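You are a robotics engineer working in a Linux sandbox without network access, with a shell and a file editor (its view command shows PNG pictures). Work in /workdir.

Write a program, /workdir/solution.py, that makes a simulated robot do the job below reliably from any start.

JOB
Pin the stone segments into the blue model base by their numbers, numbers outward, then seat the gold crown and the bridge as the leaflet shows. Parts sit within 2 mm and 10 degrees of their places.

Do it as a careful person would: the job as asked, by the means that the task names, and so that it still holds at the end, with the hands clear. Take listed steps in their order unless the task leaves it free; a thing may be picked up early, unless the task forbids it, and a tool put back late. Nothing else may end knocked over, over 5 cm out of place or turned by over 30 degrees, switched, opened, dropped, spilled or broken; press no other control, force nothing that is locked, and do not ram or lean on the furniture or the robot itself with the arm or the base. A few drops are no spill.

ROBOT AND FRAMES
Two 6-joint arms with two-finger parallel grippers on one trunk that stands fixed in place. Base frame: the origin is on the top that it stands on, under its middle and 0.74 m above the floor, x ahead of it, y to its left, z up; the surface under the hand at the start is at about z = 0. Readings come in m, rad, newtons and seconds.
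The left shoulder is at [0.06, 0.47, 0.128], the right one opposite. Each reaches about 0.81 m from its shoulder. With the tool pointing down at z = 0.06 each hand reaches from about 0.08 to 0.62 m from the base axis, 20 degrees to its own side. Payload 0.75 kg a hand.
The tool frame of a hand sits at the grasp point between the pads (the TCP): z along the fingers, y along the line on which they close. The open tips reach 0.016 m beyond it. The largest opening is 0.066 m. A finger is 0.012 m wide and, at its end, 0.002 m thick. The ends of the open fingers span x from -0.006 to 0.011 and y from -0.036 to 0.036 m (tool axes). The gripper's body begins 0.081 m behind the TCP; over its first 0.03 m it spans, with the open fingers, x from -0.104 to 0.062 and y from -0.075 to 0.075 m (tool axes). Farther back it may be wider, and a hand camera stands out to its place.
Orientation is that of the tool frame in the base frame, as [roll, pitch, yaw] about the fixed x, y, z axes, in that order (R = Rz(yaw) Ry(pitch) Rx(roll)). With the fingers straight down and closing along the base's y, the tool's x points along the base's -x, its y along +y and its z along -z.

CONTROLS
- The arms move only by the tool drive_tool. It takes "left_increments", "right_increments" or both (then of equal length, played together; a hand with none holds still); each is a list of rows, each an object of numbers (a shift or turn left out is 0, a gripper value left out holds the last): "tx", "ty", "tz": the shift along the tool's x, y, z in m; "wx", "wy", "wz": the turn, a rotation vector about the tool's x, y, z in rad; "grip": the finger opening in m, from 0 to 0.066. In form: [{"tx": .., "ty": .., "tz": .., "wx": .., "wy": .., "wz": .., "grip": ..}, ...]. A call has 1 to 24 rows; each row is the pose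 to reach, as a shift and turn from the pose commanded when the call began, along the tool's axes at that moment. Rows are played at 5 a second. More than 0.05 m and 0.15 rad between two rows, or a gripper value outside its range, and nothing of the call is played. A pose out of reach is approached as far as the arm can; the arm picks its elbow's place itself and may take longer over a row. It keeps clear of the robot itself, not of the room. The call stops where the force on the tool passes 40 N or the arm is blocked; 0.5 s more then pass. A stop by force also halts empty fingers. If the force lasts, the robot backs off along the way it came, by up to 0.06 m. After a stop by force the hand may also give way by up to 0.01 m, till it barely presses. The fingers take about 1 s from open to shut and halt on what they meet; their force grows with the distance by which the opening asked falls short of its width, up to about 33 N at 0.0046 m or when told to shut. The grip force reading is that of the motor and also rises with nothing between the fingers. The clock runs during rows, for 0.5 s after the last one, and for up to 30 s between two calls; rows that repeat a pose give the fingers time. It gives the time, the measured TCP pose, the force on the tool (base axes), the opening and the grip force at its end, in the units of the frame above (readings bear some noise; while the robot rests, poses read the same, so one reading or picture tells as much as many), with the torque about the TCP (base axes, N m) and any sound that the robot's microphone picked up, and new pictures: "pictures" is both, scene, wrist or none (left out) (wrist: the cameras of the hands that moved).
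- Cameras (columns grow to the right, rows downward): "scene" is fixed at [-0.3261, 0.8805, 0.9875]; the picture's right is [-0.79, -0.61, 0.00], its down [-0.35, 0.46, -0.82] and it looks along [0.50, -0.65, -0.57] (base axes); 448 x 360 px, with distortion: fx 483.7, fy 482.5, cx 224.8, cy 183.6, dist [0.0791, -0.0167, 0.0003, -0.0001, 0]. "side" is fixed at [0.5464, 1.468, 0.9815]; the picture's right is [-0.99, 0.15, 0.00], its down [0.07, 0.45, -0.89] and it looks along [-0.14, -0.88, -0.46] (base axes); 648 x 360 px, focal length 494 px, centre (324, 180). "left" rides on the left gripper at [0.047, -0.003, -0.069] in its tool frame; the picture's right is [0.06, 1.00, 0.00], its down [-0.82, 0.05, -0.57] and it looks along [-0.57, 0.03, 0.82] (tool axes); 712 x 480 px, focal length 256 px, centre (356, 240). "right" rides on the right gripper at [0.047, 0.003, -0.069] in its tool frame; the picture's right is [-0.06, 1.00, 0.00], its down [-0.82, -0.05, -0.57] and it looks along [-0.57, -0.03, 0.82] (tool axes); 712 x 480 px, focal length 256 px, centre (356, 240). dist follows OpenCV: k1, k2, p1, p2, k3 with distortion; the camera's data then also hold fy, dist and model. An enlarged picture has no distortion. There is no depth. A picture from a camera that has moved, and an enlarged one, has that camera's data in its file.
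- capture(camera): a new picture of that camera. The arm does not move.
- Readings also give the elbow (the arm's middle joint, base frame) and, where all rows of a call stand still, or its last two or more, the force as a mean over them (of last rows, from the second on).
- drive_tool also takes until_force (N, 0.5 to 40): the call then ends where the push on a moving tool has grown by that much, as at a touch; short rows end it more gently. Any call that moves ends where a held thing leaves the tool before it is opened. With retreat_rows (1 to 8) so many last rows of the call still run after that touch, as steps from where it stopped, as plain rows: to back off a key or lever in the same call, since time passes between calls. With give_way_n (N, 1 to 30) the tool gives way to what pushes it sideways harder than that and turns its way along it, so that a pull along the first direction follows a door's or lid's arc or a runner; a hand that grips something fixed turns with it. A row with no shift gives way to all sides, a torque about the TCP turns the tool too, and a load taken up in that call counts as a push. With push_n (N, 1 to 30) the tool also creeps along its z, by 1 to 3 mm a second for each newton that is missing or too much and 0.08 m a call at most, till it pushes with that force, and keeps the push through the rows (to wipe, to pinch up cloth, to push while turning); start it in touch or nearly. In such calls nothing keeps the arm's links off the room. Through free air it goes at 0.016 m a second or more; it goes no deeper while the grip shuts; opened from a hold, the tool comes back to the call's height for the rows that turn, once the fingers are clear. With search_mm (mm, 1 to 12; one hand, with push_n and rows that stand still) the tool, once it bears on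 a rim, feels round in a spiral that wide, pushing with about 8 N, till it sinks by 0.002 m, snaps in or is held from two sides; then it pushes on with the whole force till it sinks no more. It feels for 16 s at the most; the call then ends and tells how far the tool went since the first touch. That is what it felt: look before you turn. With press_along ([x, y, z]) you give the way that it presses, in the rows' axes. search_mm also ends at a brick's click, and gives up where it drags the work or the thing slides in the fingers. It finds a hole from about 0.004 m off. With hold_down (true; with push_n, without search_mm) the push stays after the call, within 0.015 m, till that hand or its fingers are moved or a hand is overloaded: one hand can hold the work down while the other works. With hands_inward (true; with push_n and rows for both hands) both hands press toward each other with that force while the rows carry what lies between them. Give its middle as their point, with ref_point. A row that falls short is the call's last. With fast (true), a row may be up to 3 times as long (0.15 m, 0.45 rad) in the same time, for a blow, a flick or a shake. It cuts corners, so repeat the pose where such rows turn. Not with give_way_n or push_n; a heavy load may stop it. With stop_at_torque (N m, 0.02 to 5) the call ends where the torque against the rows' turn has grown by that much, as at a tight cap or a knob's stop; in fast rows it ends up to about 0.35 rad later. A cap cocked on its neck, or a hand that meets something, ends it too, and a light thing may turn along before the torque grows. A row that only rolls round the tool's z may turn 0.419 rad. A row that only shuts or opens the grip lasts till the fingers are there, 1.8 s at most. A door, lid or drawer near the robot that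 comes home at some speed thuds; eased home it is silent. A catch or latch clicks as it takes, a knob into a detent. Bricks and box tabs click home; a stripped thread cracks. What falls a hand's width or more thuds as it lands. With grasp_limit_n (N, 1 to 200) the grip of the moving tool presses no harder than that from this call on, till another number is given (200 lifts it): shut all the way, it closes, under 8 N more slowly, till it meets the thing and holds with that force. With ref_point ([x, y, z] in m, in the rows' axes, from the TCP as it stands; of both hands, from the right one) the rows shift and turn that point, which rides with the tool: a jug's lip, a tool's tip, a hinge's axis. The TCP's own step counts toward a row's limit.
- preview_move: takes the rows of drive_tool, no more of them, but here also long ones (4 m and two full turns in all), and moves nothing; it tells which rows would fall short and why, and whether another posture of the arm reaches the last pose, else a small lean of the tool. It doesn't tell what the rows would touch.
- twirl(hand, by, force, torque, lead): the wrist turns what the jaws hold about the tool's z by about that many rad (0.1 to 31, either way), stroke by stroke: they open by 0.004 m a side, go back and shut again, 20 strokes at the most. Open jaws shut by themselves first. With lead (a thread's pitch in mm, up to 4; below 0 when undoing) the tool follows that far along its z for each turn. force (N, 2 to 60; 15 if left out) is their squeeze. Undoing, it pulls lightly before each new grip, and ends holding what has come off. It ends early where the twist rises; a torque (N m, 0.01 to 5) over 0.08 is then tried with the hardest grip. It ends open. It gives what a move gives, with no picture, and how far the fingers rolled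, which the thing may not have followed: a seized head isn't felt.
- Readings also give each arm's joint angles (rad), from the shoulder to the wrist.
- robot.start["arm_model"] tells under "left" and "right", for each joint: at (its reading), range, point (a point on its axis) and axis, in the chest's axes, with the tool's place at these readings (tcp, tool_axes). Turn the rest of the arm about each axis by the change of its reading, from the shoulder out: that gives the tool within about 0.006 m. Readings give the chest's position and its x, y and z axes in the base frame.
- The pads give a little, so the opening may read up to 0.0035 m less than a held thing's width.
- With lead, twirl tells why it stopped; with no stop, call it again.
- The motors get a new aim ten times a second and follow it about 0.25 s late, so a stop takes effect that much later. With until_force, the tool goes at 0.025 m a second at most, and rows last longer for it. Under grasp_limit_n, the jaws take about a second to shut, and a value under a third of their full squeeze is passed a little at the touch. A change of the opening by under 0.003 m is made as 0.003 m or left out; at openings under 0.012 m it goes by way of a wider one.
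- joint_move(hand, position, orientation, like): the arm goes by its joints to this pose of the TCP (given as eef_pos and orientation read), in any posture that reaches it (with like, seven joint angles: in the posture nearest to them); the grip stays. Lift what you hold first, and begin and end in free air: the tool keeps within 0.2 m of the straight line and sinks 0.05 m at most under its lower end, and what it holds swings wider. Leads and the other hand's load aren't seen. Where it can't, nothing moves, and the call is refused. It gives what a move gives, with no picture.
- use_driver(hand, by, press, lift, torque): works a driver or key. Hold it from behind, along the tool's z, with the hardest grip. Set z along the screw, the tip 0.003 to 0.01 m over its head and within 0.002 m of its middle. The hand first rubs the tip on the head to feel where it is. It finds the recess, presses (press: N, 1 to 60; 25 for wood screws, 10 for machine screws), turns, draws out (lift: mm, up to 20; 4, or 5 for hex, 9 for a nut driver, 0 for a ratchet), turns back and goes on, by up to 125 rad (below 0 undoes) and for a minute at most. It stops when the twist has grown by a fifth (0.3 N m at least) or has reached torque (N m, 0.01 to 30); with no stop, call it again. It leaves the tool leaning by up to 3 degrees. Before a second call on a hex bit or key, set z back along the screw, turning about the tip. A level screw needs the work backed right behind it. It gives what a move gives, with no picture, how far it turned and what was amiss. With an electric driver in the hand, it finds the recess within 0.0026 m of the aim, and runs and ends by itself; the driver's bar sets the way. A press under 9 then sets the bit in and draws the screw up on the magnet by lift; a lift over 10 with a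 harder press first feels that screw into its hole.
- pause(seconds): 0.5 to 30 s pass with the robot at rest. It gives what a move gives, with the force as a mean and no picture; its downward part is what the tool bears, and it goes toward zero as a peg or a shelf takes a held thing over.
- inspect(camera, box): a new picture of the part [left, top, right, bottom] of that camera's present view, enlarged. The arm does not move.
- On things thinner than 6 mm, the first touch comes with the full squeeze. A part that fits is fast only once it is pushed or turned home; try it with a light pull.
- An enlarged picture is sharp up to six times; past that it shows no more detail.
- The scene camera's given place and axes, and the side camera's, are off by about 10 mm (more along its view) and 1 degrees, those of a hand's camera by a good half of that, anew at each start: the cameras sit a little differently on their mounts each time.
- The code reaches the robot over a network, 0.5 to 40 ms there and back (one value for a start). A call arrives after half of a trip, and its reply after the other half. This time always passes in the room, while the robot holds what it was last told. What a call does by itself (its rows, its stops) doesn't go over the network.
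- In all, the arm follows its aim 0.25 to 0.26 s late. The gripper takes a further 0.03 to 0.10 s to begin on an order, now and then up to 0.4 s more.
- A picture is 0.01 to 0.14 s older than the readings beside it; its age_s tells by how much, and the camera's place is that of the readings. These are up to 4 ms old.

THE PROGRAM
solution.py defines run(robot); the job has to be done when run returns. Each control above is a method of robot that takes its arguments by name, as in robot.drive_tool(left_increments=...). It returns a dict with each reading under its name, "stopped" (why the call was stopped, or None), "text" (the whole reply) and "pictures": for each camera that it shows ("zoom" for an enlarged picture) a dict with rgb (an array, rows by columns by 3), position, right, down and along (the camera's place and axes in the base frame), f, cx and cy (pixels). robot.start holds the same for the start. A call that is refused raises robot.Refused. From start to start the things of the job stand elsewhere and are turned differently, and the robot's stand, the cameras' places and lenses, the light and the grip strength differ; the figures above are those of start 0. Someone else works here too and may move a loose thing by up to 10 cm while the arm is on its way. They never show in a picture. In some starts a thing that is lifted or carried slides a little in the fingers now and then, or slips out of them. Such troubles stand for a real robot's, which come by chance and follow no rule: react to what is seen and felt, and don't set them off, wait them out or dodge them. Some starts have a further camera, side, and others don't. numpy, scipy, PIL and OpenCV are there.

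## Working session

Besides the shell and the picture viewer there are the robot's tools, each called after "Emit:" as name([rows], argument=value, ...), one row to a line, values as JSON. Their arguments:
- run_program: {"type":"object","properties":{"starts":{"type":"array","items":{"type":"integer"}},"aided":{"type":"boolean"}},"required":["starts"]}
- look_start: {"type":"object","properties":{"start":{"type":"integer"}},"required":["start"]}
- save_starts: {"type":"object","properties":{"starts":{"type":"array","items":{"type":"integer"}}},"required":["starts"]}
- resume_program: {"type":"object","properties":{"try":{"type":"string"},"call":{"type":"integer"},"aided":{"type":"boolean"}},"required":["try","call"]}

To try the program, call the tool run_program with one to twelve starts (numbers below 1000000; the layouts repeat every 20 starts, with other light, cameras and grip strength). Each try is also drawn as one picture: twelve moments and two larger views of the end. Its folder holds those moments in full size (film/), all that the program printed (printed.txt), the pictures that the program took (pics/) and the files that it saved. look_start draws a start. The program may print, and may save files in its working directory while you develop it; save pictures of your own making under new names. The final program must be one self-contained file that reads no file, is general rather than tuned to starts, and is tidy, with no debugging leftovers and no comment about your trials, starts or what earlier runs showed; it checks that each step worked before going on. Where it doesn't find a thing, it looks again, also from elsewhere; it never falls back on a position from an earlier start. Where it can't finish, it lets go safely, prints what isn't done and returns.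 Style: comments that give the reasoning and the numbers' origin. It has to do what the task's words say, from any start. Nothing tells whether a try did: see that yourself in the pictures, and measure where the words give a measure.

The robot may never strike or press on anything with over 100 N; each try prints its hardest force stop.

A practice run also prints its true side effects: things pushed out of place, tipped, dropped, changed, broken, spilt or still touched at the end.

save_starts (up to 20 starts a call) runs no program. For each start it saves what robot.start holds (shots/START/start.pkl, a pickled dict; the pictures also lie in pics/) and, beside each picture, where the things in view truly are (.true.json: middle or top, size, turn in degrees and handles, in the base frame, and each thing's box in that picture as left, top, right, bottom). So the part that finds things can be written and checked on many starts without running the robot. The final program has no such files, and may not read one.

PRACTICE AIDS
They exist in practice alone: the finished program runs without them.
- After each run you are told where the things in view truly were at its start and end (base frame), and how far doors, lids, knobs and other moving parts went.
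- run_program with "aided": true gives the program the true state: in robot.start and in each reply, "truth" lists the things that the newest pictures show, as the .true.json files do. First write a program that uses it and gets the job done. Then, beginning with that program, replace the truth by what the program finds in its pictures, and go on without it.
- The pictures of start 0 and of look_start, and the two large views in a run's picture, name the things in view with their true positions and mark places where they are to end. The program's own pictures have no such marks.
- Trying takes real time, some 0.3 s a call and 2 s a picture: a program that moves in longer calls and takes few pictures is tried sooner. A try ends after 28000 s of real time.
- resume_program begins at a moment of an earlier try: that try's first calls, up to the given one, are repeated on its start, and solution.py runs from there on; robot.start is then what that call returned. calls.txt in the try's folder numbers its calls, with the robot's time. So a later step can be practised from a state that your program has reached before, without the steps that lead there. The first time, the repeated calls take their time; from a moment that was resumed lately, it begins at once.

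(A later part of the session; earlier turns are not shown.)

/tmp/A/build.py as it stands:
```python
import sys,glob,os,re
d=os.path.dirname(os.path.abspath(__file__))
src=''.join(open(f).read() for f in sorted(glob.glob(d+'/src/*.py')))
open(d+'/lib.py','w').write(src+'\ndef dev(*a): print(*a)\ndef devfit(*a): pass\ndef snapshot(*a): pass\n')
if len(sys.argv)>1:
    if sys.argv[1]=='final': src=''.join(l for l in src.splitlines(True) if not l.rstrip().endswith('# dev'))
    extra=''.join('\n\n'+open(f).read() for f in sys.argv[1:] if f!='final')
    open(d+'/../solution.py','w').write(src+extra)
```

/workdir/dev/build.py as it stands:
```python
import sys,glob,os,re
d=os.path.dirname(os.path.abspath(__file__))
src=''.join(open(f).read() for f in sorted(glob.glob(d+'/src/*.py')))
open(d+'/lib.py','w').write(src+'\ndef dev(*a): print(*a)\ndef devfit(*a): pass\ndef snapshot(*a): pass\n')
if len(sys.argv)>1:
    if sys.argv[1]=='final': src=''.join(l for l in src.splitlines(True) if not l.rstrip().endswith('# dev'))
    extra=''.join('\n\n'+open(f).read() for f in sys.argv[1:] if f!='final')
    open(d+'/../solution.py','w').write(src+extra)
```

```bash
cd /workdir/dev; cat src/h_room.py src/j_survey.py
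```

```text
# ---------------------------------------------------------------------------
# Moving about without touching anything
# ---------------------------------------------------------------------------

def orientations(yaws, pitches, rolls):
    """Every orientation of a hand that points down, turned and leant by the given angles."""
    yaw, pitch, roll = np.array(list(product(yaws, pitches, rolls))).T
    return turn("z", yaw) @ turn("y", pitch) @ turn("x", roll) @ FINGERS_DOWN


TABLE_MARGIN = 3 * MM
HUB = shift(0.3, -0.27, 0.17) @ turn("z", 0.7) @ FINGERS_DOWN      # far from every joint's end, and from wall and mast


def within_limits(joints):
    return ((joints > JOINT_LOW) & (joints < JOINT_HIGH)).all(-1)


def bearing(point):
    """The direction in which a point lies from the shoulder."""
    return np.arctan2(point[1] - SHOULDER[1], point[0] - SHOULDER[0])


class Mover:
    """Plans and makes the arm's free moves among the things of a Scene."""

    CRUISE_HEIGHT = 72 * MM     # a finished model is 55 mm tall, and nothing loose is taller

    def __init__(self, arm, scene):
        self.arm, self.scene = arm, scene
        self.failures = np.zeros((0, 6))        # postures in which something went wrong, or to which no way was found
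        self.random = np.random.default_rng(0)

    def possible(self, joints):
        """Which postures keep the joints in range and the links off the wall."""
        links = np.stack([pose[..., 1, 3] for pose in link_poses(joints)[:3]])
        return within_limits(joints) & (links.min(0) > self.scene.wall + LINK_RADIUS)

    def note_failure(self, joints):
        self.failures = np.vstack([self.failures[-30:], joints])

    def failures_near(self, joints):
        return (abs(joints[..., None, :] - self.failures).max(-1) < 0.15).sum(-1)

    def is_allowed(self, pose, margin):
        """Whether the robot would let the hand come down to a pose, and a margin nearer to its shoulder."""
        nearer = shift(*margin * unit(SHOULDER[:2] - pose[:2, 3]), 0) @ pose
        stations = np.array([self.arm.joints, joints_for(HUB),
                             *joints_for(np.array([shift(0, 0, 30 * MM) @ pose, nearer]))])
        path = np.vstack([np.linspace(a, b, 9)[1:] for a, b in zip(stations, stations[1:])])
        return np.isfinite(path).all() and "no clear posture" not in self.arm.preview(path)

    def room(self, joints, opening=None, ignore=(), loaded=True):
        """The least room (m) that the hand and its load have in any of these postures."""
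        joints = np.atleast_2d(joints)
        if not self.possible(joints).all():
            return -1.0
        corner, _, _, tool = link_poses(joints)
        local = self.points(opening, loaded)
        points = carry(tool, local)
        along = (corner[:, :3, 3] - SHOULDER)[:, None] / UPPER_ARM
        beside = points - SHOULDER - along * ((points - SHOULDER) * along).sum(-1, keepdims=True).clip(0, UPPER_ARM)
        things = [thing for thing in OWN_PARTS + self.scene.things if thing not in ignore]
        near = np.minimum(clearances(points, things), points[..., 2] - TABLE_MARGIN) + allowance(local)
        return min(near.min(), points[..., 1].min() - self.scene.wall - 8 * MM,
                   np.linalg.norm(beside, axis=-1).min() - LINK_RADIUS - 10 * MM)

    def points(self, opening=None, loaded=True):
        hand = hand_points(round(self.arm.opening if opening is None else opening, 3))
        return np.vstack([hand, self.arm.load]) if loaded else hand

    def lowest(self, pose):
        return (pose[..., 2, :3] @ self.points().T + pose[..., 2, 3:]).min()

    def open_wide(self):
        """Opens the empty hand as far as there is room, which frees the camera's view."""
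        arm = self.arm
        for opening in (WIDE_OPEN, 50 * MM, 36 * MM):
            if opening < arm.grip + 3 * MM or len(arm.load):
                break
            if min(self.room(arm.joints, each) for each in np.linspace(arm.opening, opening, 4)) > MM:
                arm.set_grip(opening)

    def ascent(self, pose, extra, wanted):
        """The postures up from a pose to above the cruising height, as far as they are possible.

        Where there is no room straight up, as by the mast, they drift toward the table's open middle.
        """
        rise = extra + max(self.CRUISE_HEIGHT - self.lowest(pose), 0)
        for drift in (0, 0.03, 0.08):
            path = joints_for(straight(pose, shift(*drift * unit(HUB[:2, 3] - pose[:2, 3]), rise) @ pose, 0.01))
            path = path[np.r_[True, self.possible(path[1:]).cumprod() > 0]]
            if len(path) == 1 or self.has_room(path, wanted):
                return path
        return path[:1]

    def ways_to(self, goal, wanted):
        """Legs of joint angles with room: up, across and down, ever higher and farther round."""
        ends, extras = {}, (0, 0.025, 0.06, 0.11)
        plain = [(extra, pull, 0) for extra in extras for pull in (0, 0.5, 1)]
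        for extra, pull, scatter in plain + [(extra, self.random.uniform(), 0.4) for extra in 30 * extras]:
            if extra not in ends:
                ends[extra] = [self.ascent(pose, extra, wanted) for pose in (self.arm.pose, goal)]
            up, down = ends[extra]
            across = np.linspace(up[-1], down[-1], 4)
            across[1:3, 1:5] += pull * (joints_for(HUB) - across[1:3])[:, 1:5]
            across[1:3] += scatter * self.random.normal(size=(2, 6))
            across = np.vstack([up[-1], *(np.linspace(a, b, 2 + int(abs(b - a).max() / 0.06))[1:]
                                          for a, b in zip(across, across[1:]))])
            floor = min(self.CRUISE_HEIGHT, *(self.lowest(link_poses(path[-1])[3]) for path in (up, down)))
            if self.possible(across[2:]).all() and self.lowest(link_poses(across)[3]) > floor - 4 * MM:
                legs = [leg for leg in (up, across, down[::-1]) if np.ptp(leg, axis=0).max() > 1e-3]
                if all(self.has_room(leg, wanted) for leg in legs):
                    yield legs

    def travel(self, goal):
        """Takes the hand to a pose, with a centimetre of room on the way if that can be had."""
        self.arm.fix_aim()
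        if self.possible(joints_for(goal)):
            with suppress(Short):
                for legs in chain(islice(self.ways_to(goal, 10 * MM), 3), islice(self.ways_to(goal, 0), 2)):
                    if not legs:
                        return
                    if "fall short" not in self.arm.preview(np.vstack(legs)):
                        return self.arm.follow([leg[1:] for leg in legs])
        self.note_failure(np.nan_to_num(joints_for(goal)))
        raise NoWay("there is no clear way")

    def has_room(self, leg, wanted):
        """Whether a leg has the wanted room, or hardly less than its ends have."""
        needed = np.clip(min(self.room(leg[0]), self.room(leg[-1])) - 1.5 * MM, -3 * MM, wanted)
        # The first postures of all only lead away from where the hand is already.
        onward = leg[min(2, len(leg) - 1):]
        return self.room(onward[::5]) >= needed and self.room(onward) >= needed

    def viewpoints(self, point, sight, distance):
        """Hand poses from which the camera sees a point, as nearly as may be along `sight`."""
        arm = self.arm
        poses = orientations(bearing(point) + np.linspace(-2.9, 2.9, 25), np.arange(-0.9, 0.8, 0.15), (-0.45, 0, 0.45))
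        # The point may show anywhere from straight ahead of the camera to between the fingers, if these are empty.
        angles = (-0.25, -0.1) if len(arm.load) else (0.1, 0.3, 0.5)
        aside, farther = np.array(list(product(angles, (0, 0.02, 0.05, 0.09)))).T
        lines = np.column_stack([-np.sin(aside), 0 * aside, np.cos(aside)])
        places = arm.camera[:3, 3] + lines * (distance + farther)[:, None]
        poses = np.repeat(poses[:, None], len(lines), 1)
        poses[..., :3, 3] = point - np.einsum("nmij,mj->nmi", poses[..., :3, :3], places)
        sights = np.einsum("nmij,mj->nmi", poses[..., :3, :3], lines)
        joints = joints_for(poses)
        cost = (np.arccos(np.clip(sights @ unit(np.asarray(sight, float)), -1, 1)) + 5 * farther
                + 0.05 * abs(joints - arm.joints).sum(-1) + 0.15 * (1 + poses[..., 2, 2])
                + 0.3 * self.failures_near(joints))
        usable = self.possible(joints)
        for pose in poses[usable][np.argsort(cost[usable])[:1500]]:
            if self.lowest(pose) > 22 * MM and self.room(joints_for(pose)) > 8 * MM:
                yield pose

    def look_from(self, point, sight, distance, subjects=()):
        """Moves the camera to see a point, with nothing but the subjects in between."""
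        others = [thing for thing in self.scene.things + OWN_PARTS
                  if thing not in subjects and thing.distances(point[None], 1.0)[0] > 0]
        failures = 0
        for pose in self.viewpoints(point, sight, distance):
            line = np.linspace(point, (pose @ self.arm.camera)[:3, 3], 40)[3:]
            if all(thing.distances(line, 10 * MM).min() > 3 * MM for thing in others):
                try:
                    return self.travel(pose)
                except NoWay:
                    failures += 1
                    if failures > 4:
                        break
        raise NoWay("there is no place to look from")


def sight_line(azimuth, slant):
    """The direction of a look toward an azimuth, `slant` off straight down."""
    return np.array([np.cos(azimuth) * np.sin(slant), np.sin(azimuth) * np.sin(slant), -np.cos(slant)])


# ---------------------------------------------------------------------------
# Surveying the table in wide pictures
# ---------------------------------------------------------------------------

DIRECTIONS = np.array([np.cos(np.arange(24) * np.pi / 12), np.sin(np.arange(24) * np.pi / 12)])


def match_outlines(shape, poses, sightings):
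    """Shifts each pose so that the shape's convex outline suits the pixels seen in some pictures.

    Returns the shifted poses and their root mean square misfits in metres.
    """
    poses = np.array(poses)
    heights = poses[:, 2, 3].copy()
    for _ in range(2):
        # The height is known to about 2 mm, where an outline's rim is good to 0.5 mm.
        rows, misses = [[0, 0, 0.25]], [0.25 * (heights - poses[:, 2, 3])[:, None]]
        middle = carry(poses, shape.middle).mean(0)
        for picture, pixels in sightings:
            scale = picture.scale_at(middle)
            reach = (picture.pixels(carry(poses, shape.corners)) @ DIRECTIONS).max(1)
            misses.append(((pixels @ DIRECTIONS).max(0) + 0.4 - reach) / scale)
            rates = picture.pixels(middle + MM * np.eye(3)) - picture.pixels(middle)
            rows += list((rates @ DIRECTIONS).T / (scale * MM))
        rows, misses = np.array(rows), np.hstack(misses)
        steps = misses @ np.linalg.pinv(rows).T
        poses[:, :3, 3] += steps
    return poses, np.sqrt(((misses - steps @ rows.T) ** 2).mean(1))


def rim_of(pixels):
    return cv2.convexHull(pixels.astype(np.float32))[:, 0]


def ground_area(picture, pixels, height):
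    return cv2.contourArea(rim_of(picture.at_height(rim_of(pixels), height)[:, :2].clip(-1.5, 1.5)))


def covered(picture, things, grow=2):
    """The pixels that things take up."""
    mask = np.zeros(picture.size[::-1], bool)
    for thing in things:
        for loft in thing.shape.lofts:
            corners = carry(thing.pose, np.vstack([loft.outer_corners, loft.samples[:, :3]]))
            ahead = (corners - picture.eye) @ picture.pose[:3, 2] > 0.03
            if ahead.sum() > 2:
                mask |= outline_mask(picture, corners[ahead], grow)
    return mask


def find_base(colours, leaflets, seated=()):
    """The Fit of the base in a picture, else only the middle of what may be the base, else None."""
    picture, guess = colours.picture, None
    blue = opened(colours.blue & ~covered(picture, leaflets))
    for pixels in regions(blue, 60)[:4]:
        middle = picture.at_height(pixels.mean(0), BASE_TOP)
        # The block's top has 56 square cm; the other model's blue frame lies beyond the mast.
        if not 15e-4 < ground_area(picture, pixels, BASE_TOP) < 110e-4 or middle[1] > 0.12:
            continue
        guess = middle if guess is None else guess
        poses, misfits = match_outlines(BLUE_BLOCK, shift(*middle) @ turn("z", np.arange(90) * 4 * DEG),
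                                        [(picture, rim_of(pixels))])
        lowest = np.flatnonzero((misfits <= np.roll(misfits, 1)) & (misfits < np.roll(misfits, -1)))
        for pose in poses[lowest[np.argsort(misfits[lowest])][:3]]:
            fit = fit_edges(picture, model_with(seated), Fit(pose, spread((2 * MM, 2 * MM, 6 * MM), 2.5 * DEG)),
                            [hand_in(picture)])
            # Fitted once more with hardly any prior, it tells what this picture alone shows.
            fit = fit_edges(picture, model_with(seated), Fit(fit.pose, spread(10 * MM, 5 * DEG)), [hand_in(picture)],
                            fit.pose, 2)
            if fit.match > 0.8 and fit.count > 120:
                return fit
    return guess


def hand_in(picture):
    return Thing(hand_shape(round(picture.opening, 3)), picture.hand)


def find_wall(views):
    """How far the table reaches to the right (its least y), less a margin."""
    sides = []
    for colours in views:
        ground = colours.picture.at_height(np.argwhere(opened(colours.table, 5))[:, ::-1], 0)
        sides += list(ground[(ground[:, 0] > 0.15) & (ground[:, 0] < 0.45), 1])
    sides = np.sort(sides)
    # The table goes on without a break; what lies beyond a gap is not table.
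    thin = np.flatnonzero(sides[40:] - sides[:-40] > 6 * MM)
    thin = thin[sides[thin] < SHOULDER[1]]
    return sides[thin[-1] + 40 if len(thin) else 0] + 3 * MM


LEAFLET_WIDTH, LEAFLET_HEIGHT, LEAFLET_LEAN = 0.42, 0.27, 0.5     # an A3 sheet, 63 degrees steep


def leaflet_foot(colours, pixels):
    """The edge on which a sheet stands: how much of it shows, and its pose (x away from the robot)."""
    picture, best = colours.picture, (0, None)
    rim = cv2.approxPolyDP(rim_of(picture.at_height(pixels, 0)[:, :2].clip(-1.5, 1.5)), 3 * MM, True)[:, 0]
    for start, end in zip(rim, np.roll(rim, -1, axis=0)):
        length = np.linalg.norm(end - start)
        pose = shift(*(start + end) / 2, 0) @ turn("z", np.arctan2(end[0] - start[0], start[1] - end[1]))
        if pose[0, 0] > 0.7 and pose[0, 3] < 0.7:
            lines = [np.linspace((x, -length / 2, 0), (x, length / 2, 0), 60) for x in (-8 * MM, 8 * MM)]
            before, behind = (picture.pixels(carry(pose, line))[None] for line in lines)
            shown = length * (sample(colours.table.astype(np.float32), before)
                              * sample(colours.pale.astype(np.float32), behind)).mean()
            best = max(best, (shown, pose), key=lambda foot: foot[0])
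    return best


def leaflet_ends(views, pose, others):
    """How far a sheet may reach along its foot: over what shows as paper, and not where the table shows instead."""
    along = np.arange(-210, 210) * LEAFLET_WIDTH / 210
    points = carry(pose, [[(LEAFLET_LEAN * z, y, z) for z in np.linspace(0.01, 0.15, 15)] for y in along])
    paper = table = 0
    for colours in views:
        picture = colours.picture
        pixels = picture.pixels(points)
        paper += (sample((colours.pale & ~covered(picture, others)).astype(np.float32), pixels)
                  * picture.holds(pixels)).sum(1)
        table += (sample(colours.table.astype(np.float32), pixels) * picture.holds(pixels)).sum(1)
    scores = np.convolve((paper - table) / (paper + table + 3), np.ones(210), "valid")
    # What no view shows of it may be on either side.
    starts = along[np.flatnonzero(scores > scores.max() - 1)]
    return starts[0], starts[-1] + LEAFLET_WIDTH


def find_leaflets(views, margin):
    """The wedges that the large pale sheets take up."""
    feet, leaflets = [], []
    for colours in views:
        paper = cv2.morphologyEx(colours.pale.astype(np.uint8), cv2.MORPH_CLOSE, np.ones((5, 5), np.uint8))
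        feet += [leaflet_foot(colours, pixels) for pixels in regions(opened(paper), 400)
                 if ground_area(colours.picture, pixels, 0) > 0.016]
    profile = np.array([(0, 0), (LEAFLET_LEAN * LEAFLET_HEIGHT, LEAFLET_HEIGHT), (0.2, 0)])
    for length, pose in sorted(feet, key=lambda foot: -foot[0]):
        if length > 0.04 and all(other.distances(pose[None, :3, 3], 1.0)[0] > 0.04 for other in leaflets):
            rings = [[(x / MM, y / MM, z / MM) for x, z in profile] for y in leaflet_ends(views, pose, leaflets)]
            leaflets.append(Thing(Shape([Loft(rings, "white", spacing=30)]), pose, margin))
    return leaflets


def same_bar(one, other):
    """Whether two racks or stands are one and the same, perhaps turned end for end."""
    return (one.shape is other.shape and np.linalg.norm(one.middle - other.middle) < 7 * MM
            and abs(one.pose[:3, 0] @ other.pose[:3, 1]) < 0.1)


class Plan:
    """A map of the table from above, in cells of a millimetre."""
    CORNER, SIZE = np.array([-0.08, -0.70]), (640, 900)

    def __init__(self, views, hiding, rim=2):
        self.views = views
        self.cells = np.stack(np.meshgrid(*map(np.arange, self.SIZE)), -1) * MM + self.CORNER
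        self.clear = [colours.free & ~covered(colours.picture, hiding, rim) for colours in views]

    def share(self, kind, height):
        """For each cell at a height, the share of the views that show a kind of colour; NaN if none see it."""
        points = np.dstack([self.cells, np.full(self.cells.shape[:2], height)])
        votes = voters = 0
        for colours, clear in zip(self.views, self.clear):
            pixels = colours.picture.pixels(points)
            near = np.linalg.norm(points - colours.picture.eye, axis=-1) < 0.5
            seen = sample(clear.astype(np.float32), pixels) * colours.picture.holds(pixels) * near
            votes, voters = votes + seen * sample(getattr(colours, kind).astype(np.float32), pixels), voters + seen
        return votes / np.where(voters > 0.5, voters, np.nan)

    def bars(self, kind, height):
        """The pose (x lengthwise), length and width of each patch of a colour at a height."""
        mask = cv2.morphologyEx((self.share(kind, height) > 0.6).astype(np.uint8), cv2.MORPH_CLOSE,
                                np.ones((5, 5), np.uint8))
        for cells in regions(opened(mask, 7), 1200):
            middle, sides, angle = cv2.minAreaRect(cells.astype(np.float32))
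            middle, angle = np.array(middle) * MM + self.CORNER, angle + 90 * (sides[0] < sides[1])
            if middle[0] > 0.03:    # behind the mast, the table ends
                yield shift(*middle, height) @ turn("z", angle * DEG), max(sides) * MM, min(sides) * MM

    def racks(self):
        return [Thing(rack, pose) for pose, length, width in self.bars("pale", RACK_TOP) for rack in RACKS
                if abs(length - rack.length) < 14 * MM and abs(width - 40 * MM) < 10 * MM]

    def stands(self):
        return [Thing(STAND, shift(0, 0, -STAND_TOP) @ pose) for pose, length, width in self.bars("dark", STAND_TOP)
                if abs(length - 100 * MM) < 14 * MM and abs(width - 40 * MM) < 12 * MM]

    def updated(self, known, found):
        """The racks or stands that have been found, and the known ones that the fingers may have hidden."""
        new = [bar for bar in found if not any(same_bar(bar, old) for old in known)]
        return new + [old for old in known
                      if not any(self.is_bare(carry(old.pose, (x, 0, 0))) for x in (-0.03, 0, 0.03))
                      and all(np.linalg.norm(old.middle - bar.middle) > 40 * MM for bar in new)]

    def spots(self, kind):
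        """Where there are things of a part's colour ("warm" or "porcelain") and of about its size."""
        found = []
        for colours, clear in zip(self.views, self.clear):
            picture = colours.picture
            for pixels in regions(cv2.dilate((getattr(colours, kind) & clear).astype(np.uint8),
                                             np.ones((3, 3), np.uint8)), 30):
                middle = picture.at_height(pixels.mean(0), 12 * MM)
                area = len(pixels) / picture.scale_at(middle) ** 2
                slant = np.linalg.norm((middle - picture.eye)[:2]) / picture.eye[2]
                red, blue = (np.median(tint[pixels[:, 1], pixels[:, 0]]) for tint in (colours.red, colours.blueness))
                if 0.6e-4 < area < 16e-4 and slant < 1.3 and red < 0.6 and blue < -0.015:
                    found.append((slant, middle))
        spots = []
        # The steepest view places a thing best; in a slanting one it shifts with its height.
        for slant, middle in sorted(found, key=lambda spot: spot[0]):
            if all(np.linalg.norm(middle - other) > (14 + 14 * slant) * MM for other in spots):
                spots.append(middle)
        return spots

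    @cached_property
    def table(self):
        return self.share("table", 0)

    def is_bare(self, point):
        column, row = np.clip((point[:2] - self.CORNER) / MM, 3, np.subtract(self.SIZE, 4)).astype(int)
        return self.table[row - 3:row + 4, column - 3:column + 4].mean() > 0.8

    def ground(self):
        """What else lies about, as Things, and a few points with much bare table round them."""
        clutter = []
        for cells in regions(opened(self.table < 0.3, 5), 100):
            rim = cv2.approxPolyDP(rim_of(cells), 1.0, True)[:, 0] + self.CORNER / MM
            # The other loose things are up to 16 mm high; what lies beyond the table's edge doesn't count.
            if len(rim) > 2 and np.ptp(rim, axis=0).max() < 200:
                clutter.append(Thing(Shape([Loft([[(x, y, z) for x, y in rim] for z in (0, 17)], "black", spacing=50)]),
                                     np.eye(4), MM))
        bare = cv2.blur(np.nan_to_num(self.table), (5, 5)) > 0.6
        room = cv2.distanceTransform(bare.astype(np.uint8), cv2.DIST_L2, 5) * MM
        # The hand can lean every way where it is about 0.35 m from the shoulder.
        reach = np.linalg.norm(self.cells - SHOULDER[:2], axis=-1)
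        by_mast = np.maximum(0.22 - np.linalg.norm(self.cells, axis=-1), 0)
        worth = np.minimum(room, 0.06) - 0.2 * abs(reach - 0.35) - by_mast - (room < 0.025) - (self.cells[..., 1] > 0.1)
        points = []
        while len(points) < 3 and worth.max() > -0.5:
            points.append(self.cells.reshape(-1, 2)[worth.argmax()])
            worth -= np.linalg.norm(self.cells - points[-1], axis=-1) < 0.08
        return clutter, np.array(points)
```

```bash
cd /workdir/dev; python3 build.py final && python3 lint.py && python3 -m py_compile ../solution.py; grep -nE "dev\(|devfit|snapshot|DEV|truth|open\(" ../solution.py; cp ../solution.py final_039.py; md5sum ../solution.py; wc -l ../solution.py
```

```text
unused run 2679
unused porcelain 766
undefined ['reason']
long []
trail []
3blank []
maxlen 120 0
becdaf9e3a6d10411c0d8f55ac5de23c  ../solution.py
2686 ../solution.py
```

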